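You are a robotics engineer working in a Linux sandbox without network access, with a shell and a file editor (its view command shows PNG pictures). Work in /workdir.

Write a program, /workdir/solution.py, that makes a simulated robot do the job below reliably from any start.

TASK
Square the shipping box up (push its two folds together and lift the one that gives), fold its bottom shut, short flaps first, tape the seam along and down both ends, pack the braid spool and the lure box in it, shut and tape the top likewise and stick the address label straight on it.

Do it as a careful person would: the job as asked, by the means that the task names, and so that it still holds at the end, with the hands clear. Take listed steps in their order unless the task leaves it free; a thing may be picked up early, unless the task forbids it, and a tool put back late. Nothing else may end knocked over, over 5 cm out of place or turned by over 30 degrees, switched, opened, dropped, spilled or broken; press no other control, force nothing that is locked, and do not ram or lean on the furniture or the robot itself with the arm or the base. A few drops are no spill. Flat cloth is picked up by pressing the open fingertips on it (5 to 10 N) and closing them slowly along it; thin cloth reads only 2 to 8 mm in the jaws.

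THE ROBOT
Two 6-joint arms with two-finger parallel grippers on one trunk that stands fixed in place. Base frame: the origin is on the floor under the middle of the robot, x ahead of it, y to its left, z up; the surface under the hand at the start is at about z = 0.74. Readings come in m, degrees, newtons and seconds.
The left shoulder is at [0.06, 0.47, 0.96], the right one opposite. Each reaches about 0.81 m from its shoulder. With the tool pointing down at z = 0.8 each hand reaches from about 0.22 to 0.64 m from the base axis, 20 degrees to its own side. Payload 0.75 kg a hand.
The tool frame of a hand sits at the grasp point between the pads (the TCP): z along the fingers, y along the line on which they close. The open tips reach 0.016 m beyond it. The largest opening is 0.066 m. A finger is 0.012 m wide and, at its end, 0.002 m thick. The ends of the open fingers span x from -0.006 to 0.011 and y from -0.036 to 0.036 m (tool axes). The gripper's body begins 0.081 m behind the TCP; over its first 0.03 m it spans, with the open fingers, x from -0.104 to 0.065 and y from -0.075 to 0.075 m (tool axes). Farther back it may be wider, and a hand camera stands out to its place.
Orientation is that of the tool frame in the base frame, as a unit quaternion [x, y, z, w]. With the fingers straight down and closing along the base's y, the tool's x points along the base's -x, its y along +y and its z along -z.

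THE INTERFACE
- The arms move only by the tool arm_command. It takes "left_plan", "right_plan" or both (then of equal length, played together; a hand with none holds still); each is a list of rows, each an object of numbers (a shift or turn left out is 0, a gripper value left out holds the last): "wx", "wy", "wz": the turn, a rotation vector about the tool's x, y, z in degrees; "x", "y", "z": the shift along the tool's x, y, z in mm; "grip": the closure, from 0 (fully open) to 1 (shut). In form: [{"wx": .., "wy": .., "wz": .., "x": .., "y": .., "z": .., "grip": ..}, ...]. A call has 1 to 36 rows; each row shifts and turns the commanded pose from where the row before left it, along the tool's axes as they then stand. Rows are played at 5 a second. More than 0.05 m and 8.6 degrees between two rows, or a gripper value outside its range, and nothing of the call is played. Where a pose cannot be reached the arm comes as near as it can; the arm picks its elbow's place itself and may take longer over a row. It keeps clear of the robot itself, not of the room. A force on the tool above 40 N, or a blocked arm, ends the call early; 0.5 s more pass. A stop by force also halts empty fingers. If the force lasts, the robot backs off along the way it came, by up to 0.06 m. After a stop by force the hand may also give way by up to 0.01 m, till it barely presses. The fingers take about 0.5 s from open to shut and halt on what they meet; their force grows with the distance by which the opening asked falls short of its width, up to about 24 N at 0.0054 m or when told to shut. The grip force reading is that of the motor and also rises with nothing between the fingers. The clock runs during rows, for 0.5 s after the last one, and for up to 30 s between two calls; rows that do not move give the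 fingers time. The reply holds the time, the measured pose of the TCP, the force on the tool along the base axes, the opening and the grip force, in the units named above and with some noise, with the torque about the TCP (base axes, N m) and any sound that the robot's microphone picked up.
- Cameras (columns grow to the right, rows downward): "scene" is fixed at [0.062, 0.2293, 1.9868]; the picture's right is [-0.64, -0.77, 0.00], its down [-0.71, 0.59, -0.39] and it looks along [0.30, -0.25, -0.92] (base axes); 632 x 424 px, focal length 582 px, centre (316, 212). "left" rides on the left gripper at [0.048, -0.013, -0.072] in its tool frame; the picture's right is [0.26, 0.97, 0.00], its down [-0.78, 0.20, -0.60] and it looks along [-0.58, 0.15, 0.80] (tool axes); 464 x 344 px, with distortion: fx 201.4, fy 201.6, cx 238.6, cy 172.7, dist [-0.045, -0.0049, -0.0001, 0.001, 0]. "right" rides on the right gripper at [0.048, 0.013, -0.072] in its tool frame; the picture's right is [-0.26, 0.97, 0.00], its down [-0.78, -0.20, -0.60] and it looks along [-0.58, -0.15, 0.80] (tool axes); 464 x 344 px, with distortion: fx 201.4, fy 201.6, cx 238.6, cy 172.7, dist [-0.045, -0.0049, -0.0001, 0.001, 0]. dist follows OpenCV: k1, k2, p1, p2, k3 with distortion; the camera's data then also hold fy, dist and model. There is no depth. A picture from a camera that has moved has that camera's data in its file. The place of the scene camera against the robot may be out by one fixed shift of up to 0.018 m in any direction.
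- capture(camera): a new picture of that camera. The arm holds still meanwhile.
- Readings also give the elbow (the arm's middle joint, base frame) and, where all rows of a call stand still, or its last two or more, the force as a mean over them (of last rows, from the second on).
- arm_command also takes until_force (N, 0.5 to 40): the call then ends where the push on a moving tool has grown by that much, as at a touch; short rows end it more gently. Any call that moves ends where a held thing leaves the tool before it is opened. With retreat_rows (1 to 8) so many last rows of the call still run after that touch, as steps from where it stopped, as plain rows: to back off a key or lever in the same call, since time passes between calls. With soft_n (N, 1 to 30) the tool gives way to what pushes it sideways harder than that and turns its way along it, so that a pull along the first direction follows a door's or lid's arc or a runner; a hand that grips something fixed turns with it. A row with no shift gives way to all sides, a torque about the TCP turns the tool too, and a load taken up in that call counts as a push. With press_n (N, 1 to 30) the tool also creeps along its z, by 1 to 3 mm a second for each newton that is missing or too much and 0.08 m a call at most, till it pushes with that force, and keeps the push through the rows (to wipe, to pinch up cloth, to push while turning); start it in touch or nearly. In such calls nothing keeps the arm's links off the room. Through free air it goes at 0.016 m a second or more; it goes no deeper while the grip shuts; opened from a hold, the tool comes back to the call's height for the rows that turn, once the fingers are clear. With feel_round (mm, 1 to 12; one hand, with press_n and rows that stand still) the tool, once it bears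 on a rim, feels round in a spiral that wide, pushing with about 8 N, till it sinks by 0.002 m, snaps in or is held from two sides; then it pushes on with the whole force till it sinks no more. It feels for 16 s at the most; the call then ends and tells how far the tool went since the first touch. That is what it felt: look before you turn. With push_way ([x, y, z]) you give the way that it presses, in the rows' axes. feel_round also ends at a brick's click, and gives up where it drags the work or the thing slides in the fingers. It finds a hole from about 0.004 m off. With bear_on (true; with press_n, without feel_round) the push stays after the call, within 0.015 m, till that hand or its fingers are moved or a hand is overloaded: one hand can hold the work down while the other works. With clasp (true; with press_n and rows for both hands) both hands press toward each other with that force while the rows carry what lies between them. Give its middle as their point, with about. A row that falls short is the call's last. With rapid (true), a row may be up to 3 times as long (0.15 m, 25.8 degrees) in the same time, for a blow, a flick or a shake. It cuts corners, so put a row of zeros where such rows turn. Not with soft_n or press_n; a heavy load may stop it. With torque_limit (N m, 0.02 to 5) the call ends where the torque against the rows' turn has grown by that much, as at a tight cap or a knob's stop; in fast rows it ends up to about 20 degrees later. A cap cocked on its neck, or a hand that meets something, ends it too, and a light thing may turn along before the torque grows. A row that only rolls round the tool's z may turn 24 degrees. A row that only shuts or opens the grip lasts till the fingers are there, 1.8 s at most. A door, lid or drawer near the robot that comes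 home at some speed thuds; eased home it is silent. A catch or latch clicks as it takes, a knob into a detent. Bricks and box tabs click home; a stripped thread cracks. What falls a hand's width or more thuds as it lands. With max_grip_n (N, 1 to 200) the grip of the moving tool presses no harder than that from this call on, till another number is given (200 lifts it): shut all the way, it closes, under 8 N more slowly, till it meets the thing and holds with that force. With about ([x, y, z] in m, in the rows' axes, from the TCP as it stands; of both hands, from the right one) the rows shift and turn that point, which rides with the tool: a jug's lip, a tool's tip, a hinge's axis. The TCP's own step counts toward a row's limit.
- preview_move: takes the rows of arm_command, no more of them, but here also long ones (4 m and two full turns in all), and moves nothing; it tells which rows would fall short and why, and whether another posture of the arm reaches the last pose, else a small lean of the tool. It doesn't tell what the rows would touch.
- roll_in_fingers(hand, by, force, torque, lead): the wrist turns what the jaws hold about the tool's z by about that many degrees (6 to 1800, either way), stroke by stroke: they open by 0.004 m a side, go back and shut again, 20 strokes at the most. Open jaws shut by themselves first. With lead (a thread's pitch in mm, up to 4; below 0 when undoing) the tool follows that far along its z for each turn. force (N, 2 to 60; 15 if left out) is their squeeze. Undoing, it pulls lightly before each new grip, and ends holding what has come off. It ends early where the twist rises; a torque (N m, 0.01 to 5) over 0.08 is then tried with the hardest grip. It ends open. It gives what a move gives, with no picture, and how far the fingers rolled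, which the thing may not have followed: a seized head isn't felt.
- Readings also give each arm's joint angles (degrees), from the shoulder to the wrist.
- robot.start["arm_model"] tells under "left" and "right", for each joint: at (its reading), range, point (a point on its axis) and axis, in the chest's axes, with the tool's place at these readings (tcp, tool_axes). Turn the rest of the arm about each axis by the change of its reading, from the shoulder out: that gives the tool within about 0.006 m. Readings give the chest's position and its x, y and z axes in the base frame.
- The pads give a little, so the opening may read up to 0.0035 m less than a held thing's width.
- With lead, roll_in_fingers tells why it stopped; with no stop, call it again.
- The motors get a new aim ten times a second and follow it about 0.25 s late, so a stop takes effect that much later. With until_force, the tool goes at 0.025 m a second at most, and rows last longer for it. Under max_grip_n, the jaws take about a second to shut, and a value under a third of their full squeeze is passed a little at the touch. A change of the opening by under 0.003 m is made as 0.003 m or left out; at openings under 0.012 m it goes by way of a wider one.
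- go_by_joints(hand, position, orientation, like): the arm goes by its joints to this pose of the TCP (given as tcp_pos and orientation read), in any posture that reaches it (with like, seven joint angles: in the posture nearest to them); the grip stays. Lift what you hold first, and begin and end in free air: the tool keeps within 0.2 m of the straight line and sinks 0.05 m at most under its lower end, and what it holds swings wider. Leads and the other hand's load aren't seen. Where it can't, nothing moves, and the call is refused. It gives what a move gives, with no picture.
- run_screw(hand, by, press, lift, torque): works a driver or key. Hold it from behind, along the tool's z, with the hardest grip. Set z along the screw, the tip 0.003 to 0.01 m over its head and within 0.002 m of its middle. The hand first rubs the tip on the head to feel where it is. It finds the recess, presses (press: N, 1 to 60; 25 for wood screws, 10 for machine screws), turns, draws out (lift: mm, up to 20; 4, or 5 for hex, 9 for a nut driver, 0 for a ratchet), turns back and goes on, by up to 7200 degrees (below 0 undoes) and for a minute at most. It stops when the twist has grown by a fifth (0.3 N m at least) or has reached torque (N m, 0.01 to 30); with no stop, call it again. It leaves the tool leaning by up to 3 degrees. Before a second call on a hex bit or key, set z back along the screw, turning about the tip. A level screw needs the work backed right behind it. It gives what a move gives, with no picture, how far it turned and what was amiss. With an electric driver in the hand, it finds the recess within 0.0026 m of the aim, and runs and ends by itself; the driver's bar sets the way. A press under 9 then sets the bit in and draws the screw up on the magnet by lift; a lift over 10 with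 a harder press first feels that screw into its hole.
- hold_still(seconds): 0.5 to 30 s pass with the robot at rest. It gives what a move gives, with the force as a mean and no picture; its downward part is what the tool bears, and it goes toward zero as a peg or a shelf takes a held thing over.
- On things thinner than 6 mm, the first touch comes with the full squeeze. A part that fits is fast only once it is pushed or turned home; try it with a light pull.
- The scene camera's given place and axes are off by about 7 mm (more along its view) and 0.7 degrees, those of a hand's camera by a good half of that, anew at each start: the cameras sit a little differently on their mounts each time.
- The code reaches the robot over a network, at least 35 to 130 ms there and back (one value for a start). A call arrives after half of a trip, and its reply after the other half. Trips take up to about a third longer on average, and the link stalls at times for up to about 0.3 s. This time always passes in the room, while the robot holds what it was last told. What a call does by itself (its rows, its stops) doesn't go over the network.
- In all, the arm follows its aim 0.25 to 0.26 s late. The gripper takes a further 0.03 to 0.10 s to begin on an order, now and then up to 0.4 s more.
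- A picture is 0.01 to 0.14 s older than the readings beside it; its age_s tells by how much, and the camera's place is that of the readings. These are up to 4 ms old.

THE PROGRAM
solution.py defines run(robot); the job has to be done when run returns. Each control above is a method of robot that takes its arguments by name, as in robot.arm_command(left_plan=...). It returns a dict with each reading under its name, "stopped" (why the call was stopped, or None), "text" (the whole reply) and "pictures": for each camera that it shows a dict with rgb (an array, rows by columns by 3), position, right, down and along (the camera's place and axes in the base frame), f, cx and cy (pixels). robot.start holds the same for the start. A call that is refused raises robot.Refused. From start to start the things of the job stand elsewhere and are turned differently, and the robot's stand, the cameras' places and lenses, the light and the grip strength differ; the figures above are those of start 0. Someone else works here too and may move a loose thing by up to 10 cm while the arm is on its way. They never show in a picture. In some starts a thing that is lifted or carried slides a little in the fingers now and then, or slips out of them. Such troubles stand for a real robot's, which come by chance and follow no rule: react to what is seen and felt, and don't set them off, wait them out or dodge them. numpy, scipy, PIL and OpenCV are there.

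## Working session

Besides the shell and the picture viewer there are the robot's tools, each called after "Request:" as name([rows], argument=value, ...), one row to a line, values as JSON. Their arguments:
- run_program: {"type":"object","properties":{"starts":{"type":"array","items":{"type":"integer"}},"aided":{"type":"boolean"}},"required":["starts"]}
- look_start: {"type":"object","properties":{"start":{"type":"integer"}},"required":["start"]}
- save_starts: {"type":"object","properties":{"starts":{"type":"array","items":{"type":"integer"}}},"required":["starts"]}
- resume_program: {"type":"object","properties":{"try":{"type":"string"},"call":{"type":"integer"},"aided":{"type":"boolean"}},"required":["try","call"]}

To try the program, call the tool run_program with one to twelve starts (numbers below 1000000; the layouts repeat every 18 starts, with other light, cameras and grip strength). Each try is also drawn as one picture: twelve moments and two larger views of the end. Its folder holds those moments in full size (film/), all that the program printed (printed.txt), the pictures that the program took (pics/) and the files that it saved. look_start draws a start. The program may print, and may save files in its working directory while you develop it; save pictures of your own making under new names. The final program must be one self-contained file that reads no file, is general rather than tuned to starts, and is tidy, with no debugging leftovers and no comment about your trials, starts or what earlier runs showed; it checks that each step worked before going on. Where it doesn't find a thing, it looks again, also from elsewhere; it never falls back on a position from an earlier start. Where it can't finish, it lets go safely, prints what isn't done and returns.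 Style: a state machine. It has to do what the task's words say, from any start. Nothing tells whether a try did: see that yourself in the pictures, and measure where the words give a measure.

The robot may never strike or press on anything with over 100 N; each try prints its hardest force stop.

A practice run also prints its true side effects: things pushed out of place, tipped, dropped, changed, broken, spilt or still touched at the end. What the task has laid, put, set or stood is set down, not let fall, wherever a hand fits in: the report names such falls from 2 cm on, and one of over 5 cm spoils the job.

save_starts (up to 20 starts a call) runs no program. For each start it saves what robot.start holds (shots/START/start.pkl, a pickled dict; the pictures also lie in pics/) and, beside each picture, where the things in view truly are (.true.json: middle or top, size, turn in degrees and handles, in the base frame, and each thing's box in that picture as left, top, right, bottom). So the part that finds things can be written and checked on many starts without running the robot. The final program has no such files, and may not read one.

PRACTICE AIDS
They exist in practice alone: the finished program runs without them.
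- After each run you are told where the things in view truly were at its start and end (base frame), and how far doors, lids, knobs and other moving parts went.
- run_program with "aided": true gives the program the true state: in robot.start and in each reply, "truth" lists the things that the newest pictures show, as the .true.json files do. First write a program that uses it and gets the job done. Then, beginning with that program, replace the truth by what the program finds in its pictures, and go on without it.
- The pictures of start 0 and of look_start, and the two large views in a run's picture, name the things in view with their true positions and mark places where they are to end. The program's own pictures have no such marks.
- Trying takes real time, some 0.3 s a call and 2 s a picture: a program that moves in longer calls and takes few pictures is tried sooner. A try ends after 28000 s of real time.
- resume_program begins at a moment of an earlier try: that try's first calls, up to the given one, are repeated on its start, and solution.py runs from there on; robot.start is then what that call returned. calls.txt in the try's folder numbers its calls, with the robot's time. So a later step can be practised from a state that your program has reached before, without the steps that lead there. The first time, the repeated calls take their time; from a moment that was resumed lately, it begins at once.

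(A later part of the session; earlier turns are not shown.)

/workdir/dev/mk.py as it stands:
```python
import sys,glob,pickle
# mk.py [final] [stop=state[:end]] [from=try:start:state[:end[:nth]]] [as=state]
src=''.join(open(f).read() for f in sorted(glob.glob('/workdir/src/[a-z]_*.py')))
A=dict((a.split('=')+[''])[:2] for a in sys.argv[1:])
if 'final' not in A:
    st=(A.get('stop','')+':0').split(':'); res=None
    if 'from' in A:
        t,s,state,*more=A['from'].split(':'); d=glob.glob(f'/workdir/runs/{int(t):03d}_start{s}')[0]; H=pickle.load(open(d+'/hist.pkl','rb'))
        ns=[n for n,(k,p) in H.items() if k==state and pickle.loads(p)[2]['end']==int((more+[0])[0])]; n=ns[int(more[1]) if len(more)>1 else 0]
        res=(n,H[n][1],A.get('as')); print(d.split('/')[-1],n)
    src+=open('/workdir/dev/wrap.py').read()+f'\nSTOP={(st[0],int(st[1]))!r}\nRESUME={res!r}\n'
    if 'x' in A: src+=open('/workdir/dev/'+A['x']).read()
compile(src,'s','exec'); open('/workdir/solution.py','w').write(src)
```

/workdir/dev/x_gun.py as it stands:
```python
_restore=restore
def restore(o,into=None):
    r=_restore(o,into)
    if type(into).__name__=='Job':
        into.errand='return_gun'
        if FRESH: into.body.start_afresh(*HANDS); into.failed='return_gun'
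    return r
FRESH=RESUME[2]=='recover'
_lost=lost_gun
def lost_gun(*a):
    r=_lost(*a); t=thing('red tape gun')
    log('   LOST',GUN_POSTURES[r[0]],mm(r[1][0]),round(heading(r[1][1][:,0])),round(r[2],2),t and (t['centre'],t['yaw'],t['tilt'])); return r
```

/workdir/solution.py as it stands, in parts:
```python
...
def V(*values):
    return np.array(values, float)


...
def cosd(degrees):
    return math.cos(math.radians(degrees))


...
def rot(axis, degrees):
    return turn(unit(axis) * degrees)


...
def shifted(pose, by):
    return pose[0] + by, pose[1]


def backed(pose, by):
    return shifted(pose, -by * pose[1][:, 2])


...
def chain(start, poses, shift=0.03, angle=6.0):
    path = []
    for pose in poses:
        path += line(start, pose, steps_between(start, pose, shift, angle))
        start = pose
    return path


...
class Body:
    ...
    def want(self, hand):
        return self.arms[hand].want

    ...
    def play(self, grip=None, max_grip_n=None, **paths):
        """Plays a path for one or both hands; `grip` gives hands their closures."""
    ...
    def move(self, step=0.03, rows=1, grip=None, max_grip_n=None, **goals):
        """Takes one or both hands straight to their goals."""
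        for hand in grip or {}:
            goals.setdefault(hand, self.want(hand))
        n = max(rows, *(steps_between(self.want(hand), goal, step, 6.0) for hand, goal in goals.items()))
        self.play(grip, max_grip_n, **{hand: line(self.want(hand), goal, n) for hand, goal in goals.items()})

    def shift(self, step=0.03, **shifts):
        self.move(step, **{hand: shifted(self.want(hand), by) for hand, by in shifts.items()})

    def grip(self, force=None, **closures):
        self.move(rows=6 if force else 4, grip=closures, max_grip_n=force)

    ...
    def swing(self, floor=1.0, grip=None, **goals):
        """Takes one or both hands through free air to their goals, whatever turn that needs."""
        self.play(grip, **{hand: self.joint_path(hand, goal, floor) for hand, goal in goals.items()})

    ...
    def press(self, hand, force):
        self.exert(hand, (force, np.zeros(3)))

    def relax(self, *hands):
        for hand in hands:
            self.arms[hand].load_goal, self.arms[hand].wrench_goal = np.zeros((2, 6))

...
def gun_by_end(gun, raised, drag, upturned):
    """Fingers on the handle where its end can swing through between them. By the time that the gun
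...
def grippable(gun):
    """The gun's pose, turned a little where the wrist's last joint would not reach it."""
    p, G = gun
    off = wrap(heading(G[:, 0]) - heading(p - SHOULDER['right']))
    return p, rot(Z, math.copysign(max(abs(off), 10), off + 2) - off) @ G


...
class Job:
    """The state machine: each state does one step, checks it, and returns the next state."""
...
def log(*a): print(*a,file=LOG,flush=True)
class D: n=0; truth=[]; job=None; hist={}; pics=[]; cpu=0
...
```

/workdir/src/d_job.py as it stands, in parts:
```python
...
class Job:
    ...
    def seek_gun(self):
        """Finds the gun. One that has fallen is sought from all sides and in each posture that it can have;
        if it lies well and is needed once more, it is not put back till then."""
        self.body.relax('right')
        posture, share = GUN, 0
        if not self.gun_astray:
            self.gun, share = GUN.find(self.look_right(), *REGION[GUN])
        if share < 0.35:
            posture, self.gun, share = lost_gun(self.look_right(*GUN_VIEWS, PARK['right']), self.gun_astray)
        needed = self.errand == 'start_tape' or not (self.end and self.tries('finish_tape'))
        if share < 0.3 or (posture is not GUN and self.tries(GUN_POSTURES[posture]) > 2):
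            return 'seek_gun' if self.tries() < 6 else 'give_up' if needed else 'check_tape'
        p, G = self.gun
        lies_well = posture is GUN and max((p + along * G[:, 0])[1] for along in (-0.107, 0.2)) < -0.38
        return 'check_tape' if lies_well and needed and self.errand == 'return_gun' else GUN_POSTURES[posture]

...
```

Request:
resume_program(try="155_start265", call=270, aided=true)

```text
start 265: the program ran to its end; ended at 851 s after 110 calls; force stops 0; side effects: order gun is still touched; picture: runs/161_start265/film.png
truly, at the start (base frame, m): braid spool middle [0.429, 0.101, 0.76], turned 48.0 degrees; shipping box inside top [0.414, -0.137, 0.828], turned -84.0 degrees; lure box middle [0.316, 0.144, 0.757], turned 75.0 degrees; address label middle [0.55, 0.08, 0.815], turned -87.0 degrees; shipping box left bottom flap middle [0.366, -0.106, 0.749], turned to 0.0 degrees (shut 90.0, open 0.0); shipping box front bottom flap middle [0.365, -0.142, 0.742], turned to 0.0 degrees (shut 90.0, open 0.0); shipping box left wall middle [0.455, -0.097, 0.749], turned to 2.0 degrees (shut 90.0, open 0.0); shipping box back bottom flap middle [0.383, -0.311, 0.752], turned to 0.0 degrees (shut 90.0, open 0.0); label feeder middle [0.576, 0.081, 0.777], turned -87.0 degrees; shipping box back wall middle [0.476, -0.301, 0.752], turned to 178.0 degrees (shut 90.0, open 0.0); shipping box left top flap middle [0.545, -0.088, 0.749], turned to 0.0 degrees (shut 90.0, open 0.0); shipping box front top flap middle [0.552, -0.122, 0.742], turned to 0.0 degrees (shut 90.0, open 0.0); black crank grip middle [0.48, 0.435, 0.766], turned -90.0 degrees; shipping box back top flap middle [0.569, -0.291, 0.752], turned to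 0.0 degrees (shut 90.0, open 0.0)
truly, at the end (base frame, m): braid spool middle [0.429, 0.101, 0.76], turned 48.0 degrees; shipping box inside top [0.386, -0.106, 0.921], turned 146.0 degrees; lure box middle [0.316, 0.144, 0.757], turned 75.0 degrees; address label middle [0.55, 0.08, 0.815], turned -87.0 degrees; black crank grip middle [0.48, 0.435, 0.766], turned -90.0 degrees; red tape gun middle [0.219, -0.393, 0.765], turned 87.0 degrees; flanged drag sleeve middle [0.48, 0.52, 0.759], turned -90.0 degrees; gold cap nut middle [0.55, 0.45, 0.757], turned -90.0 degrees; shipping box back wall middle [0.334, -0.175, 0.876], turned to 91.6 degrees (shut 90.0, open 0.0); black drag washer middle [0.55, 0.52, 0.759], turned -90.0 degrees; shipping box back bottom flap middle [0.358, -0.14, 0.927], turned to 90.2 degrees (shut 90.0, open 0.0); parts board middle [0.555, 0.535, 0.751], turned -90.0 degrees; shipping box left bottom flap middle [0.45, -0.148, 0.923], turned to 90.0 degrees (shut 90.0, open 0.0); crank arm middle [0.623, 0.46, 0.772], turned -180.0 degrees; shipping box left wall middle [0.485, -0.173, 0.876], turned to 88.4 degrees (shut 90.0, open 0.0)
truly, parts that move: shipping box left bottom flap turns from 90 (shut) to 0 (open) degrees: 0 at the start, 0 to 90 on the way, 90 at the end; shipping box front bottom flap turns from 90 (shut) to 0 (open) degrees: 0 at the start, 0 to 90.3 on the way, 90.3 at the end; shipping box left wall turns from 90 (shut) to 0 (open) degrees: 2 at the start, 2 to 88.4 on the way, 88.4 at the end; shipping box back bottom flap turns from 90 (shut) to 0 (open) degrees: 0 at the start, 0 to 90.2 on the way, 90.2 at the end; shipping box back wall turns from 90 (shut) to 0 (open) degrees: 178 at the start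, 91.6 to 178 on the way, 91.6 at the end; shipping box left top flap turns from 90 (shut) to 0 (open) degrees: 0 at the start, -1.3 to 0 on the way, -1.3 at the end; shipping box front top flap turns from 90 (shut) to 0 (open) degrees: 0 at the start, 0 to 1.3 on the way, 1.3 at the end; shipping box back top flap turns from 90 (shut) to 0 (open) degrees: 0 at the start, 0 to 1.4 on the way, 1.4 at the end
Trouble in right_gun: a pose was out of reach
Trouble in right_gun: a pose was out of reach
Not done: tape the bottom, pack the box, fold the top shut, tape the top, stick the label on, put the tape gun back
```

```bash
cd /workdir; grep -v "fit red\|fit tape\|thing \| cap " runs/161_start265/log.txt | sed 's/||.*//' | cut -c1-170 | head -150
```

```text
== recover end 0 at call 274 cpu 0
#275 t549 |r 466 -535 1075 e 3 -1 4 F -2 0 -9 w21.8 g32 GUN 12 4 -1 psi 41 de -0 Q 431 -225 11 tilt 32 off 29 
#276 t550 |l 299 422 1047 e 0 1 0 F 5 -2 2 w66.0 g0
#277 t551 |r 465 -536 1077 e 2 -2 5 F -5 1 -8 w21.8 g33 GUN 12 4 -1 psi 41 de -1 Q 433 -228 12 tilt 32 off 29
== return_gun end 0 at call 277 cpu 1
#278 t552 |r 392 -551 1069 e 2 0 -1 F 8 -2 -1 w21.8 g32 GUN 12 4 -1 psi 41 de 0 Q 375 -281 1 tilt 30 off 29
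DROP 0.75
#279 t554 |r 448 -537 962 e -1 1 0 F 1 -0 -1 w21.8 g32 GUN 11 3 -2 psi 42 de -1 Q 416 -238 -104 tilt 31 off 29 
#280 t556 |r 450 -537 961 e 1 1 0 F -0 -1 0 w65.8 g0
#281 t557 |r 451 -536 1061 e 2 2 -1 F -1 0 -3 w65.8 g0 
== check_gun end 0 at call 281 cpu 1
#282 t560 |r 400 -550 865 e 0 2 -2 F -0 1 2 w65.8 g0 
== seek_gun end 0 at call 283 cpu 1
#284 t563 |r 498 -471 1031 e -2 -1 1 F -7 -0 -3 w65.8 g0 
#287 t565 |r 472 -572 1028 e 2 -2 -2 F 8 -2 2 w65.8 g0 
#290 t568 |r 471 -381 1029 e 1 -1 -1 F 7 2 2 w65.8 g0 LIMr -4 
#293 t575 |r 301 -519 1080 e 1 1 0 F 5 0 4 w65.8 g0 LIMr 2 
   LOST topple_gun 393 -455 793 5 0.36 ([0.366, -0.457, 0.787], 6.0, 90)
== topple_gun end 0 at call 295 cpu 32
#296 t608 |r 388 -401 891 e -1 2 1 F 2 -1 2 w0.0 g25 
#297 t610 |r 389 -400 790 e -1 3 0 F 2 0 2 w0.0 g26 
#298 t617 |r 399 -511 883 e 1 2 -2 F -1 0 -4 w0.0 g27 
#299 t618 |r 400 -511 984 e 1 1 -1 F -0 1 -4 w0.0 g26
== seek_gun end 0 at call 299 cpu 32
#300 t625 |r 501 -469 1029 e 1 1 -1 F -8 -1 -3 w65.8 g0 
#303 t627 |r 472 -569 1029 e 2 1 -1 F 9 -2 2 w65.8 g0 
#306 t629 |r 471 -379 1029 e 1 1 -1 F 4 1 -0 w65.8 g0 LIMr -4 
#309 t637 |r 301 -518 1081 e 1 2 1 F 5 -0 3 w65.8 g0 LIMr 2 
   LOST fetch_gun 306 -579 769 -20 0.57 ([0.36, -0.575, 0.769], -19.0, 0)
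== check_tape end 0 at call 311 cpu 50
== fetch_gun end 0 at call 311 cpu 50
#312 t662 |r 311 -579 856 e 1 2 -1 F 2 -1 3 w65.8 g0 
#314 t664 |r 310 -579 818 e 1 1 1 F 1 0 2 w65.8 g0 
#315 t665 |r 310 -581 816 e 0 -1 -1 F 1 -1 2 w65.8 g0
#316 t666 |r 310 -581 767 e 0 -1 0 F 2 -0 2 w65.8 g0
#317 t671 |r 308 -581 765 e -1 0 -2 F 1 -0 2 w23.1 g10 GUN -4 1 -4 psi 90 de -5
      GAS right -2/0.71 -31/0.58 50/0.20 True
#319 t676 |r 392 -603 913 e -2 -1 -4 F -7 1 -5 w22.0 g10 GUN 13 3 -3 psi 43 de 2 Q 430 -382 -151 tilt 40 off 15 LIMr 2
#320 t678 |r 392 -603 913 e -2 -1 -4 F -6 3 -5 w22.0 g32 GUN 13 2 -3 psi 42 de 1 Q 430 -382 -152 tilt 40 off 15 LIMr 2
#321 t680 |r 371 -611 1067 e 0 -2 -3 F 1 1 -8 w22.0 g32 GUN 14 3 -3 psi 42 de 1 LIMr 3 
== return_gun end 0 at call 321 cpu 51
#322 t681 |r 390 -554 1070 e 0 -3 0 F -1 -0 -6 w21.8 g33 GUN 12 4 0 psi 41 de 1 Q 375 -284 0 tilt 29 off 29 
DROP 0.5
#323 t682 |r 429 -547 999 e 0 -5 1 F 1 -1 -2 w21.8 g33 GUN 12 4 0 psi 40 de 1 Q 402 -257 -72 tilt 29 off 29
#324 t685 |r 430 -547 998 e 1 -5 1 F 2 -1 1 w65.6 g0
#325 t686 |r 430 -546 1096 e 1 -3 -2 F -7 1 -4 w65.6 g0
== check_gun end 0 at call 325 cpu 51
#326 t689 |r 400 -555 865 e 1 -3 -2 F 0 1 3 w65.6 g0 
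== seek_gun end 0 at call 327 cpu 51
#328 t692 |r 500 -473 1028 e 0 -3 -2 F -8 -0 -2 w65.6 g0
#331 t694 |r 474 -573 1028 e 4 -3 -2 F 8 -1 1 w65.6 g0 
#334 t696 |r 471 -381 1028 e 1 -1 -2 F 4 1 -1 w65.6 g0 LIMr -4 
#337 t704 |r 302 -520 1080 e 2 0 0 F 5 -1 2 w65.6 g0 LIMr 2 
   LOST right_gun 220 -441 769 122 0.33 ([0.22, -0.393, 0.766], 87.0, 67)
== right_gun end 0 at call 339 cpu 68
#340 t728 |r 220 -435 867 e 3 2 7 F 2 2 3 w46.6 g0 
    !! None ["right hand out of reach, approached as far as the arm can: row 33 (row 33: the arm would meet the robot's body; short by 0.011 m and 2.0 degrees)"]
#341 t729 |r 220 -436 866 e -1 0 -1 F -0 -1 3 w46.6 g0
   TROUBLE in right_gun
== recover end 0 at call 341 cpu 68
#342 t732 |r 212 -424 1015 e -1 0 0 F 0 -0 -3 w46.6 g0 
#343 t732 |l 298 423 1047 e -1 3 -1 F 5 -3 2 w66.0 g0
#344 t733 |r 211 -424 1016 e -2 1 1 F -1 0 -4 w46.6 g0
== check_gun end 0 at call 344 cpu 68
#345 t741 |r 297 -426 1019 e -103 126 152 F -5 -1 -4 w65.6 g0 
#346 t749 |r 382 -507 1011 e -17 45 144 F -7 0 -3 w65.6 g0 
#347 t752 |r 400 -552 865 e 0 0 -2 F 0 -1 2 w65.6 g0 
== seek_gun end 0 at call 348 cpu 69
#349 t755 |r 499 -469 1029 e -1 1 -1 F -8 -0 -3 w65.6 g0 
#352 t757 |r 470 -570 1030 e 0 0 0 F 8 -1 3 w65.6 g0 
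#355 t759 |r 469 -379 1029 e -1 1 -1 F 5 1 1 w65.6 g0 LIMr -4 
#358 t767 |r 300 -518 1079 e 0 2 -1 F 5 1 3 w65.6 g0 LIMr 2 
   LOST right_gun 220 -442 769 123 0.31 ([0.219, -0.393, 0.766], 87.0, 67)
== right_gun end 0 at call 360 cpu 86
#361 t792 |r 219 -437 869 e 1 2 9 F 2 1 3 w46.6 g0 
    !! None ["right hand out of reach, approached as far as the arm can: row 33 (row 33: the arm would meet the robot's body; short by 0.007 m and 1.0 degrees)"]
#362 t792 |r 219 -436 868 e 0 1 -1 F 1 0 3 w46.6 g0
   TROUBLE in right_gun
== recover end 0 at call 362 cpu 86
#363 t795 |r 210 -426 1015 e -2 0 -1 F 1 -0 -3 w46.6 g0 
#364 t796 |l 297 424 1047 e -1 2 -1 F 5 -2 3 w66.0 g0
#365 t797 |r 209 -425 1016 e -4 1 0 F 0 -1 -3 w46.6 g0
== check_gun end 0 at call 365 cpu 86
#366 t804 |r 295 -426 1019 e -104 125 152 F -4 -0 -3 w65.6 g0 
#367 t812 |r 382 -507 1011 e -17 45 144 F -6 1 -2 w65.6 g0 
#368 t815 |r 400 -553 865 e 1 -1 -2 F 1 -0 3 w65.6 g0 
== seek_gun end 0 at call 369 cpu 87
#370 t818 |r 498 -470 1028 e -2 0 -2 F -8 -0 -3 w65.6 g0 
#373 t820 |r 470 -569 1030 e 0 1 0 F 8 -2 2 w65.6 g0 
#376 t823 |r 471 -380 1030 e 1 0 0 F 8 2 2 w65.6 g0 LIMr -4 
#379 t830 |r 300 -519 1080 e 0 1 0 F 6 -0 3 w65.6 g0 LIMr 2 
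   LOST right_gun 220 -442 769 123 0.31 ([0.219, -0.393, 0.765], 87.0, 67)
== give_up end 0 at call 381 cpu 105
== recover end 0 at call 381 cpu 105
#382 t849 |l 297 425 1047 e -1 2 0 F 4 -2 3 w66.0 g0
#383 t850 |r 299 -519 1080 e -1 1 0 F 5 0 3 w65.6 g0
== leave end 0 at call 383 cpu 105
#384 t851 |l 300 420 1051 e 0 0 1 F -3 2 -4 w66.0 g0 |r 299 -519 1080 e -1 1 0 F -2 1 -1 w65.6 g0
```

```bash
cd /workdir; head -5 runs/157_start265/calls.txt | cut -c1-200; grep -n "resum\|repeated" runs/157_start265/calls.txt | head; ls runs/157_start265/pics | head -3; sed -n 268,286p runs/157_start265/calls.txt | cut -c1-150; echo; sed -n 268,286p runs/155_start265/calls.txt | cut -c1-150; head -16 runs/157_start265/log.txt | cut -c1-150; tail -c 900 runs/157_start265/solution.py | head -c 300
```

```text
1 1.5 s go_by_joints
2 3.6 s go_by_joints
3 5.0 s arm_command
4 5.0 s capture
5 9.2 s arm_command
319_right.json
319_right.png
321_right.json
268 544.6 s arm_command
269 544.6 s capture
270 547.1 s arm_command
271 549.7 s arm_command
272 550.5 s go_by_joints
273 551.3 s go_by_joints
274 552.7 s arm_command
275 554.1 s arm_command
276 557.1 s arm_command
277 557.2 s capture
278 560.3 s arm_command
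279 560.4 s capture
280 560.5 s capture
281 562.1 s arm_command
282 562.2 s capture
283 562.3 s capture
284 564.5 s arm_command
285 564.6 s capture
286 564.7 s capture

268 544.6 s arm_command
269 544.6 s capture
270 547.1 s arm_command
271 549.7 s arm_command
272 550.5 s go_by_joints
273 551.3 s go_by_joints
274 552.7 s arm_command
275 554.1 s arm_command
276 557.0 s arm_command
277 557.1 s capture
278 559.9 s arm_command
279 559.9 s capture
280 560.0 s capture
281 565.2 s arm_command
282 565.3 s capture
283 565.4 s capture
284 572.4 s arm_command
285 572.5 s capture
286 572.6 s capture
== recover end 0 at call 274 cpu 1
#275 t550 |r 462 -534 1088 e -2 0 9 F -6 1 -5 w0.0 g24 || 387 -100 876 yaw -32 up -1.00 c88 [? 90 90 ? ? ? ? ?]
#276 t550 |l 299 421 1047 e 0 0 0 F 6 -2 2 w66.0 g0
#277 t551 |r 461 -535 1090 e -2 -1 11 F -6 1 -4 w0.0 g24
== return_gun end 0 at call 277 cpu 1
#278 t553 |l 300 422 1096 e 1 2 -1 F -4 -0 -3 w66.0 g0
#279 t554 |l 301 423 1050 e 1 3 0 F 5 -1 3 w66.0 g0
== check_gun end 0 at call 279 cpu 1
#280 t557 |r 402 -551 867 e 2 1 0 F 2 1 2 w66.0 g0 || 387 -100 876 yaw -32 up -1.00 c88 [? 90 90 ? ? -1 1 ?]
#281 cap right
      fit red share 0.00
      fit red share 0.00
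      fit red share 0.00
      thing 396 -553 769 14
== seek_gun end 0 at call 281 cpu 1
#282 t560 |r 501 -469 1028 e 1 1 -2 F -6 -0 -2 w66.0 g0
1\x8c\x0bcheck_flaps\x94K\x00\x86\x94K\x01\x8c\tfetch_gun\x94K\x00\x86\x94K\x01\x8c\nstart_tape\x94K\x00\x86\x94K\x01\x8c\x0bfinish_tape\x94K\x00\x86\x94K\x01\x8c\nreturn_gun\x94K\x00\x86\x94K\x01jy\x01\x00\x00K\x00\x86\x94K\x01u\x8c\tdev_shift\x94h\x12h\x15K\x00\x85\x94h\x17\x87\x94R\x94(K\x01K\x03
```

```bash
cd /workdir; cp dev/x_gun.py dev/x_flip.py; cat >> dev/x_flip.py <<'E'
FLIPS=[(0.33,-0.47,25),(0.36,-0.52,-25)]
def again(self):
    if not FLIPS or self.gun_astray and not D.ok: return None
    body=self.body; self.visits={}; x,y,h=FLIPS.pop(0); log('FLIP',x,y,h)
    src=grippable(self.gun) if self.gun_astray else self.gun_home; goal=(V(x,y,0.769),rot(Z,h)); D.ok=True
    up=[gun_by_end(src,r,-0.02,False) for r in range(0,91,3)]; down=[gun_by_end(goal,r,0.04,True) for r in range(90,-1,-3)]
    body.swing(0.9,{'right':0.3},right=backed(up[0],0.1)); body.move(0.015,right=up[0]); body.grip(10,right=1); body.press('right',2*Z)
    body.play(right=up+[shifted(up[-1],0.025*Z)]); body.swing(0.9,right=shifted(down[0],0.025*Z))
    body.play(right=chain(body.want('right'),down,0.008)); body.relax('right'); body.grip(200,right=0.3); body.shift(right=0.1*Z)
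    return 'check_gun'
D.ok=False
Job.check_tape=again
E
python3 dev/mk.py from=156:265:check_gun:0 as=recover x=x_flip.py; sed -i 's/if self.tries() < 6 else/if self.tries() < 2 else/; s/GUN_POSTURES\[posture\]) > 2/GUN_POSTURES[posture]) > 0/' solution.py
```

```text
156_start265 274
```

Request:
resume_program(try="155_start265", call=270, aided=true)

```text
start 265: the program ran to its end; ended at 763 s after 65 calls; force stops 0; side effects: order gun on the floor; picture: runs/162_start265/film.png
truly, at the start (base frame, m): braid spool middle [0.429, 0.101, 0.76], turned 48.0 degrees; shipping box inside top [0.414, -0.137, 0.828], turned -84.0 degrees; lure box middle [0.316, 0.144, 0.757], turned 75.0 degrees; address label middle [0.55, 0.08, 0.815], turned -87.0 degrees; shipping box left bottom flap middle [0.366, -0.106, 0.749], turned to 0.0 degrees (shut 90.0, open 0.0); shipping box front bottom flap middle [0.365, -0.142, 0.742], turned to 0.0 degrees (shut 90.0, open 0.0); shipping box left wall middle [0.455, -0.097, 0.749], turned to 2.0 degrees (shut 90.0, open 0.0); shipping box back bottom flap middle [0.383, -0.311, 0.752], turned to 0.0 degrees (shut 90.0, open 0.0); label feeder middle [0.576, 0.081, 0.777], turned -87.0 degrees; shipping box back wall middle [0.476, -0.301, 0.752], turned to 178.0 degrees (shut 90.0, open 0.0); shipping box left top flap middle [0.545, -0.088, 0.749], turned to 0.0 degrees (shut 90.0, open 0.0); shipping box front top flap middle [0.552, -0.122, 0.742], turned to 0.0 degrees (shut 90.0, open 0.0); black crank grip middle [0.48, 0.435, 0.766], turned -90.0 degrees; shipping box back top flap middle [0.569, -0.291, 0.752], turned to 0.0 degrees (shut 90.0, open 0.0)
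truly, at the end (base frame, m): braid spool middle [0.429, 0.101, 0.76], turned 48.0 degrees; shipping box inside top [0.386, -0.106, 0.921], turned 146.0 degrees; lure box middle [0.316, 0.144, 0.757], turned 75.0 degrees; address label middle [0.55, 0.08, 0.815], turned -87.0 degrees; black crank grip middle [0.48, 0.435, 0.766], turned -90.0 degrees; flanged drag sleeve middle [0.48, 0.52, 0.759], turned -90.0 degrees; gold cap nut middle [0.55, 0.45, 0.757], turned -90.0 degrees; shipping box back wall middle [0.334, -0.175, 0.876], turned to 91.6 degrees (shut 90.0, open 0.0); black drag washer middle [0.55, 0.52, 0.759], turned -90.0 degrees; shipping box back bottom flap middle [0.358, -0.14, 0.927], turned to 90.2 degrees (shut 90.0, open 0.0); parts board middle [0.555, 0.535, 0.751], turned -90.0 degrees; shipping box left bottom flap middle [0.45, -0.148, 0.923], turned to 90.0 degrees (shut 90.0, open 0.0); crank arm middle [0.623, 0.46, 0.772], turned -180.0 degrees; shipping box left wall middle [0.485, -0.173, 0.876], turned to 88.4 degrees (shut 90.0, open 0.0)
truly, parts that move: shipping box left bottom flap turns from 90 (shut) to 0 (open) degrees: 0 at the start, 0 to 90 on the way, 90 at the end; shipping box front bottom flap turns from 90 (shut) to 0 (open) degrees: 0 at the start, 0 to 90.3 on the way, 90.3 at the end; shipping box left wall turns from 90 (shut) to 0 (open) degrees: 2 at the start, 2 to 88.4 on the way, 88.4 at the end; shipping box back bottom flap turns from 90 (shut) to 0 (open) degrees: 0 at the start, 0 to 90.2 on the way, 90.2 at the end; shipping box back wall turns from 90 (shut) to 0 (open) degrees: 178 at the start, 91.6 to 178 on the way, 91.6 at the end; shipping box left top flap turns from 90 (shut) to 0 (open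) degrees: 0 at the start, -1.3 to 0 on the way, -1.3 at the end; shipping box front top flap turns from 90 (shut) to 0 (open) degrees: 0 at the start, 0 to 0 on the way, 0 at the end; shipping box back top flap turns from 90 (shut) to 0 (open) degrees: 0 at the start, 0 to 1.4 on the way, 1.4 at the end
Trouble in check_tape: stopped in row 26 (right hand): the held thing left the tool; the commanded pose is now the measured one
Not done: tape the bottom, pack the box, fold the top shut, tape the top, stick the label on, put the tape gun back
```

```bash
cd /workdir; grep -v "fit red\|fit tape\|thing \| cap " runs/162_start265/log.txt | sed 's/||.*//' | cut -c1-170 | head -150
```

```text
== recover end 0 at call 274 cpu 1
#275 t549 |r 466 -535 1076 e 3 -1 5 F -2 0 -9 w21.8 g32 GUN 11 4 -1 psi 42 de -0 Q 432 -225 13 tilt 32 off 30 
#276 t550 |l 299 422 1047 e 0 1 0 F 5 -2 2 w66.0 g0
#277 t551 |r 466 -536 1077 e 3 -2 5 F -4 2 -6 w21.8 g33 GUN 11 4 -1 psi 41 de -0 Q 433 -228 12 tilt 32 off 29
== return_gun end 0 at call 277 cpu 1
#278 t552 |l 299 423 1096 e 0 3 -1 F -5 0 -4 w66.0 g0
#279 t554 |l 300 422 1051 e 0 2 1 F 6 -3 2 w66.0 g0
#280 t555 |r 391 -552 1069 e 1 -1 -1 F 8 -1 -1 w21.8 g32 GUN 11 4 -2 psi 41 de -1 Q 378 -283 3 tilt 31 off 29
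      roller 386 -274 3 held 16 -1 1 45 aside -200
#282 t557 |r 459 -535 922 e 0 2 1 F 1 -1 -1 w21.8 g32 GUN 11 3 -1 psi 41 de -1 Q 423 -231 -146 tilt 31 off 29 
#283 t558 |r 460 -536 903 e 2 1 2 F 1 -0 3 w21.8 g33 GUN 11 2 -1 psi 41 de -0 Q 425 -230 -162 tilt 31 off 29
#284 t560 |r 459 -536 901 e 1 2 0 F -0 -1 2 w22.0 g11 GUN 11 2 -1 psi 42 de -1 Q 426 -229 -162 tilt 32 off 30
#285 t564 |r 399 -555 770 e 3 -1 5 F -3 -0 13 w22.0 g10 GUN -5 1 1 psi 90 de 0 
#286 t566 |r 397 -554 765 e 2 -1 0 F 1 0 3 w65.8 g0 
#287 t568 |r 399 -553 862 e 3 0 -3 F -0 1 -4 w65.8 g0 
== check_gun end 0 at call 287 cpu 1
#288 t568 |r 401 -552 866 e 1 0 -1 F -5 0 1 w65.8 g0
== check_tape end 0 at call 289 cpu 1
FLIP 0.33 -0.47 25
#290 t570 |r 352 -561 869 e -1 3 -2 F 1 1 2 w45.8 g0 
#291 t572 |r 353 -565 770 e 0 -1 -1 F 2 1 3 w45.8 g0 
#292 t576 |r 350 -565 768 e -2 -1 -3 F -0 2 2 w22.0 g9 GUN 45 2 -1 psi 90 de 0
#293 t583 |r 585 -502 1001 e -2 1 -5 F -1 0 -8 w22.0 g9 GUN -6 3 54 psi -30 de 0 Q 416 -236 -167 tilt -4 off -5 
#294 t591 |r 582 -402 1004 e 13 -44 -3 F -12 -2 -8 w22.0 g10 GUN 2 -3 56 psi -17 de 1 Q 393 -73 -154 tilt 20 off 6 
#295 t593 |r 570 -362 1005 e 1 -3 -2 F -14 -4 -9 w22.0 g9 GUN 17 -4 56 psi -2 de 0 Q 268 -101 -169 tilt 1 off 1
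#296 t601 |r 376 -447 924 e 80 39 154 F 6 1 -3 w23.5 g9 GUN 37 2 50 psi 19 de -8 
#297 t607 |r 299 -485 786 e 3 2 16 F 3 0 -1 w0.0 g26 
   TROUBLE in check_tape
== recover end 0 at call 297 cpu 1
#298 t610 |r 311 -476 935 e 1 3 2 F -0 -1 -4 w0.0 g26 
#299 t611 |l 301 422 1050 e 1 2 0 F 5 -2 2 w66.0 g0
#300 t612 |r 311 -475 935 e 1 4 2 F -0 -0 -4 w0.0 g26
== check_tape end 0 at call 300 cpu 1
FLIP 0.36 -0.52 -25
#301 t620 |r 340 -522 922 e -12 42 51 F 6 -1 -1 w46.6 g0 
#302 t625 |r 353 -562 872 e 1 2 1 F 1 0 3 w46.6 g0
#303 t627 |r 351 -565 771 e -1 -1 0 F 1 -2 2 w46.6 g0 
#304 t632 |r 350 -564 770 e -3 0 -1 F -1 -1 2 w0.0 g12
#305 t638 |r 588 -504 1005 e 1 0 -1 F 1 -0 -4 w0.0 g12 
#306 t645 |r 588 -629 1008 e -2 0 2 F 8 -2 2 w0.0 g12 LIMr -2 
#307 t653 |r 402 -539 920 e 76 -35 151 F 7 -2 0 w0.0 g12 LIMr -1 
#308 t659 |r 325 -505 771 e 0 -1 1 F 2 -0 3 w0.0 g12
#309 t661 |r 324 -504 769 e -2 0 -1 F -2 0 1 w45.8 g0
#310 t662 |r 326 -504 868 e 0 0 -1 F -0 0 -4 w45.8 g0 
== check_gun end 0 at call 310 cpu 2
#311 t668 |r 400 -554 866 e 1 -3 -1 F 0 0 3 w65.8 g0 
== seek_gun end 0 at call 312 cpu 2
#313 t671 |r 498 -473 1027 e -2 -3 -3 F -6 -1 -2 w65.8 g0 
#316 t673 |r 473 -572 1029 e 3 -2 -1 F 8 -1 2 w65.8 g0 
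#319 t675 |r 469 -381 1029 e -1 -1 -1 F 3 0 0 w65.8 g0 LIMr -4 
#322 t683 |r 301 -519 1081 e 1 1 1 F 5 0 3 w65.8 g0 LIMr 2 
   LOST topple_gun 14 -623 793 -68 0.01 None
== seek_gun end 0 at call 324 cpu 32
#325 t720 |r 500 -468 1029 e 0 2 -1 F -7 -0 -3 w65.8 g0 
#328 t722 |r 471 -568 1030 e 1 2 0 F 8 -2 1 w65.8 g0 
#331 t724 |r 470 -378 1030 e 0 2 0 F 7 2 3 w65.8 g0 LIMr -4 
#334 t732 |r 298 -519 1081 e -2 1 1 F 5 0 4 w65.8 g0 LIMr 2 
   LOST topple_gun 26 -616 793 -69 0.01 None
== give_up end 0 at call 336 cpu 61
== recover end 0 at call 336 cpu 61
#337 t761 |l 300 422 1050 e 0 0 0 F 4 -1 1 w66.0 g0
#338 t762 |r 298 -519 1081 e -2 1 1 F 5 -0 3 w65.8 g0
== leave end 0 at call 338 cpu 61
#339 t763 |l 301 421 1050 e 1 1 0 F 2 0 1 w66.0 g0 |r 301 -520 1076 e 1 0 -4 F -4 1 -2 w65.8 g0
```

```bash
cd /workdir; python3 - <<'E'
s=open('dev/x_flip.py').read()
s=s.replace("up=[gun_by_end(src,r,-0.02,False) for r in range(0,91,3)]; down=[gun_by_end(goal,r,0.04,True) for r in range(90,-1,-3)]","up=[shifted(gun_by_end(src,r,-0.02,False),0.011*cosd(r)*Z) for r in range(0,91,3)]; down=[gun_by_end(goal,r,0.0,True) for r in range(90,-1,-3)]")
s=s.replace("FLIPS=[(0.33,-0.47,25),(0.36,-0.52,-25)]","FLIPS=[(0.38,-0.49,15)]")
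open('dev/x_flip.py','w').write(s)
E
python3 dev/mk.py from=156:265:check_gun:0 as=recover x=x_flip.py; sed -i 's/if self.tries() < 6 else/if self.tries() < 1 else/; s/GUN_POSTURES\[posture\]) > 2/GUN_POSTURES[posture]) > 0/' solution.py
```

```text
156_start265 274
```

Request:
resume_program(try="155_start265", call=270, aided=true)

```text
start 265: the program ran to its end; ended at 713 s after 62 calls; force stops 0; side effects: none; picture: runs/163_start265/film.png
truly, at the start (base frame, m): braid spool middle [0.429, 0.101, 0.76], turned 48.0 degrees; shipping box inside top [0.414, -0.137, 0.828], turned -84.0 degrees; lure box middle [0.316, 0.144, 0.757], turned 75.0 degrees; address label middle [0.55, 0.08, 0.815], turned -87.0 degrees; shipping box left bottom flap middle [0.366, -0.106, 0.749], turned to 0.0 degrees (shut 90.0, open 0.0); shipping box front bottom flap middle [0.365, -0.142, 0.742], turned to 0.0 degrees (shut 90.0, open 0.0); shipping box left wall middle [0.455, -0.097, 0.749], turned to 2.0 degrees (shut 90.0, open 0.0); shipping box back bottom flap middle [0.383, -0.311, 0.752], turned to 0.0 degrees (shut 90.0, open 0.0); label feeder middle [0.576, 0.081, 0.777], turned -87.0 degrees; shipping box back wall middle [0.476, -0.301, 0.752], turned to 178.0 degrees (shut 90.0, open 0.0); shipping box left top flap middle [0.545, -0.088, 0.749], turned to 0.0 degrees (shut 90.0, open 0.0); shipping box front top flap middle [0.552, -0.122, 0.742], turned to 0.0 degrees (shut 90.0, open 0.0); black crank grip middle [0.48, 0.435, 0.766], turned -90.0 degrees; shipping box back top flap middle [0.569, -0.291, 0.752], turned to 0.0 degrees (shut 90.0, open 0.0)
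truly, at the end (base frame, m): braid spool middle [0.429, 0.101, 0.76], turned 48.0 degrees; shipping box inside top [0.386, -0.106, 0.921], turned 146.0 degrees; lure box middle [0.316, 0.144, 0.757], turned 75.0 degrees; address label middle [0.55, 0.08, 0.815], turned -87.0 degrees; red tape gun middle [0.399, -0.522, 0.769], turned 16.0 degrees; black crank grip middle [0.48, 0.435, 0.766], turned -90.0 degrees; flanged drag sleeve middle [0.48, 0.52, 0.759], turned -90.0 degrees; gold cap nut middle [0.55, 0.45, 0.757], turned -90.0 degrees; shipping box back wall middle [0.334, -0.175, 0.876], turned to 91.6 degrees (shut 90.0, open 0.0); black drag washer middle [0.55, 0.52, 0.759], turned -90.0 degrees; shipping box back bottom flap middle [0.358, -0.14, 0.927], turned to 90.2 degrees (shut 90.0, open 0.0); parts board middle [0.555, 0.535, 0.751], turned -90.0 degrees; shipping box left bottom flap middle [0.45, -0.148, 0.923], turned to 90.0 degrees (shut 90.0, open 0.0); crank arm middle [0.623, 0.46, 0.772], turned -180.0 degrees; shipping box left wall middle [0.485, -0.173, 0.876], turned to 88.4 degrees (shut 90.0, open 0.0)
truly, parts that move: shipping box left bottom flap turns from 90 (shut) to 0 (open) degrees: 0 at the start, 0 to 90 on the way, 90 at the end; shipping box front bottom flap turns from 90 (shut) to 0 (open) degrees: 0 at the start, 0 to 90.3 on the way, 90.3 at the end; shipping box left wall turns from 90 (shut) to 0 (open) degrees: 2 at the start, 2 to 88.4 on the way, 88.4 at the end; shipping box back bottom flap turns from 90 (shut) to 0 (open) degrees: 0 at the start, 0 to 90.2 on the way, 90.2 at the end; shipping box back wall turns from 90 (shut) to 0 (open) degrees: 178 at the start, 91.6 to 178 on the way, 91.6 at the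 end; shipping box left top flap turns from 90 (shut) to 0 (open) degrees: 0 at the start, -1.3 to 0 on the way, -1.3 at the end; shipping box front top flap turns from 90 (shut) to 0 (open) degrees: 0 at the start, 0 to 0 on the way, 0 at the end; shipping box back top flap turns from 90 (shut) to 0 (open) degrees: 0 at the start, 0 to 1.4 on the way, 1.4 at the end
Not done: tape the bottom, pack the box, fold the top shut, tape the top, stick the label on, put the tape gun back
```

```bash
cd /workdir; grep -v "fit red\|fit tape\|thing \| cap " runs/163_start265/log.txt | sed 's/||.*//' | cut -c1-170 | tail -n +17 | head -100
```

```text
#288 t569 |r 401 -552 866 e 1 -1 -1 F -5 0 0 w65.8 g0
== check_tape end 0 at call 289 cpu 1
FLIP 0.38 -0.49 15
#290 t570 |r 352 -562 881 e 0 2 -1 F 1 1 2 w45.8 g0 
#291 t572 |r 352 -565 779 e 0 -1 -3 F 0 2 2 w45.8 g0 
#292 t576 |r 350 -565 779 e -2 -1 -3 F -1 2 1 w22.0 g9 GUN 44 2 10 psi 90 de 0
#293 t583 |r 585 -502 999 e -2 2 -6 F -1 0 -8 w22.0 g9 GUN -8 3 58 psi -17 de 0 Q 445 -201 -172 tilt 5 off 6 
#294 t590 |r 597 -440 1009 e 0 -8 2 F -14 -2 -7 w22.4 g11 GUN -3 -6 66 psi -12 de 2 Q 381 -111 -172 tilt 11 off 7 LIMr 2
#295 t598 |r 420 -479 922 e 77 21 152 F 8 1 -2 w22.0 g10 GUN -42 -2 34 psi -72 de -2 LIMr 3 
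#296 t604 |r 344 -499 773 e 1 0 3 F 2 1 12 w22.0 g9 GUN -41 -2 -9 psi -119 de -0 
#297 t606 |r 343 -500 768 e 0 -1 -2 F 2 1 2 w46.0 g0
#298 t607 |r 344 -499 869 e 1 1 0 F -2 -1 -4 w46.0 g0 
== check_gun end 0 at call 298 cpu 1
#299 t615 |r 379 -527 1018 e -21 25 151 F 6 -1 2 w66.0 g0 
#300 t620 |r 398 -551 867 e -1 1 0 F 2 -0 2 w66.0 g0
== seek_gun end 0 at call 301 cpu 2
#302 t623 |r 497 -470 1025 e -3 0 -5 F -6 -1 -3 w66.0 g0 
#305 t625 |r 471 -571 1032 e 1 -1 2 F 8 -0 2 w66.0 g0 
#308 t628 |r 470 -381 1029 e 0 -1 -1 F 7 1 3 w66.0 g0 LIMr -4 
#311 t635 |r 302 -519 1081 e 2 1 1 F 5 0 3 w66.0 g0 LIMr 2 
   LOST right_gun 383 -475 769 15 0.4 ([0.434, -0.479, 0.767], 14.0, 176)
== right_gun end 0 at call 313 cpu 21
#314 t657 |r 386 -473 861 e -1 1 1 F -6 -1 1 w46.0 g0 
#315 t659 |r 347 -486 770 e 1 -1 1 F 2 -0 3 w46.0 g0 
#316 t663 |r 346 -488 768 e 0 -3 -2 F 0 1 1 w22.9 g9 GUN -28 1 -8 psi -119 de -4
#317 t670 |r 607 -408 999 e -3 1 -8 F 11 1 -1 w22.0 g9 GUN 8 -4 55 psi -4 de -0 Q 333 -97 -173 tilt 2 off 4 LIMr -2 
#318 t678 |r 599 -491 999 e 0 -2 -6 F 12 -0 -2 w22.0 g9 GUN -5 3 59 psi -17 de 0 Q 453 -179 -172 tilt 5 off 6 LIMr -1 
#319 t682 |r 517 -512 980 e 1 -2 2 F 6 -0 -1 w23.1 g11 GUN 12 7 57 psi 4 de -6 Q 451 -224 -169 tilt 19 off 11 
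#320 t683 |r 517 -513 980 e 1 -3 2 F 8 -0 0 w22.9 g32 GUN 12 7 58 psi 4 de -6 Q 451 -225 -169 tilt 19 off 11
#321 t691 |r 331 -559 845 e 24 5 74 F 2 0 1 w21.8 g28 GUN 45 3 21 psi 71 de 0 
#322 t694 |r 310 -566 772 e 3 -2 1 F -0 -0 11 w22.0 g29 GUN 45 1 4 psi 93 de 0 
#323 t696 |r 307 -565 769 e 1 -1 -2 F 2 -0 2 w46.0 g0
#324 t697 |r 308 -565 871 e 2 -1 0 F -1 1 -3 w46.0 g0 
== seek_gun end 0 at call 324 cpu 22
#325 t701 |r 499 -471 1027 e -1 -1 -3 F -7 0 -3 w66.0 g0 
#328 t703 |r 469 -569 1027 e -1 1 -3 F 8 -1 2 w66.0 g0 
#331 t705 |r 470 -381 1028 e 0 -1 -2 F 3 2 -1 w66.0 g0 LIMr -4 
#334 t713 |r 299 -517 1080 e -1 3 0 F 5 0 4 w66.0 g0 LIMr 2 
   LOST fetch_gun 349 -554 769 16 0.47 ([0.399, -0.522, 0.769], 16.0, 0)
== check_tape end 0 at call 336 cpu 41
```

```bash
cd /workdir; python3 dev/mk.py final; awk 'length>120' solution.py; python3 -m pyflakes solution.py 2>&1 | head; python3 - <<'E'
import ast,re,collections
s=open('solution.py').read(); t=ast.parse(s)
names=set()
for n in ast.walk(t):
    if isinstance(n,(ast.FunctionDef,ast.ClassDef)): names.add(n.name)
for n in t.body:
    if isinstance(n,ast.Assign):
        for x in ast.walk(n.targets[0]):
            if isinstance(x,ast.Name): names.add(x.id)
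for n in ast.walk(t):
    if isinstance(n,ast.Attribute) and isinstance(n.ctx,ast.Store): names.add(n.attr)
c=collections.Counter(re.findall(r'\w+',s))
print('once:',[n for n in names if c[n]<2])
E
grep -n -i "open(\|pickle\|trial\|start [0-9]\|debug\|truth" solution.py; wc solution.py; rm -rf src_164; cp -r src src_164; cp solution.py solution_final_164.py
```

```text
python3.13: No module named pyflakes
once: []
1026:def pushed_open(box, corner):
1041:        hands.append(fold_push('left', pushed_open(slid(goal, 85), 85), 0.008))
1568:            self.box = pushed_open(slid(box, reached), corner)
1594:    def check_open(self):
  2345  13654 113503 solution.py
```

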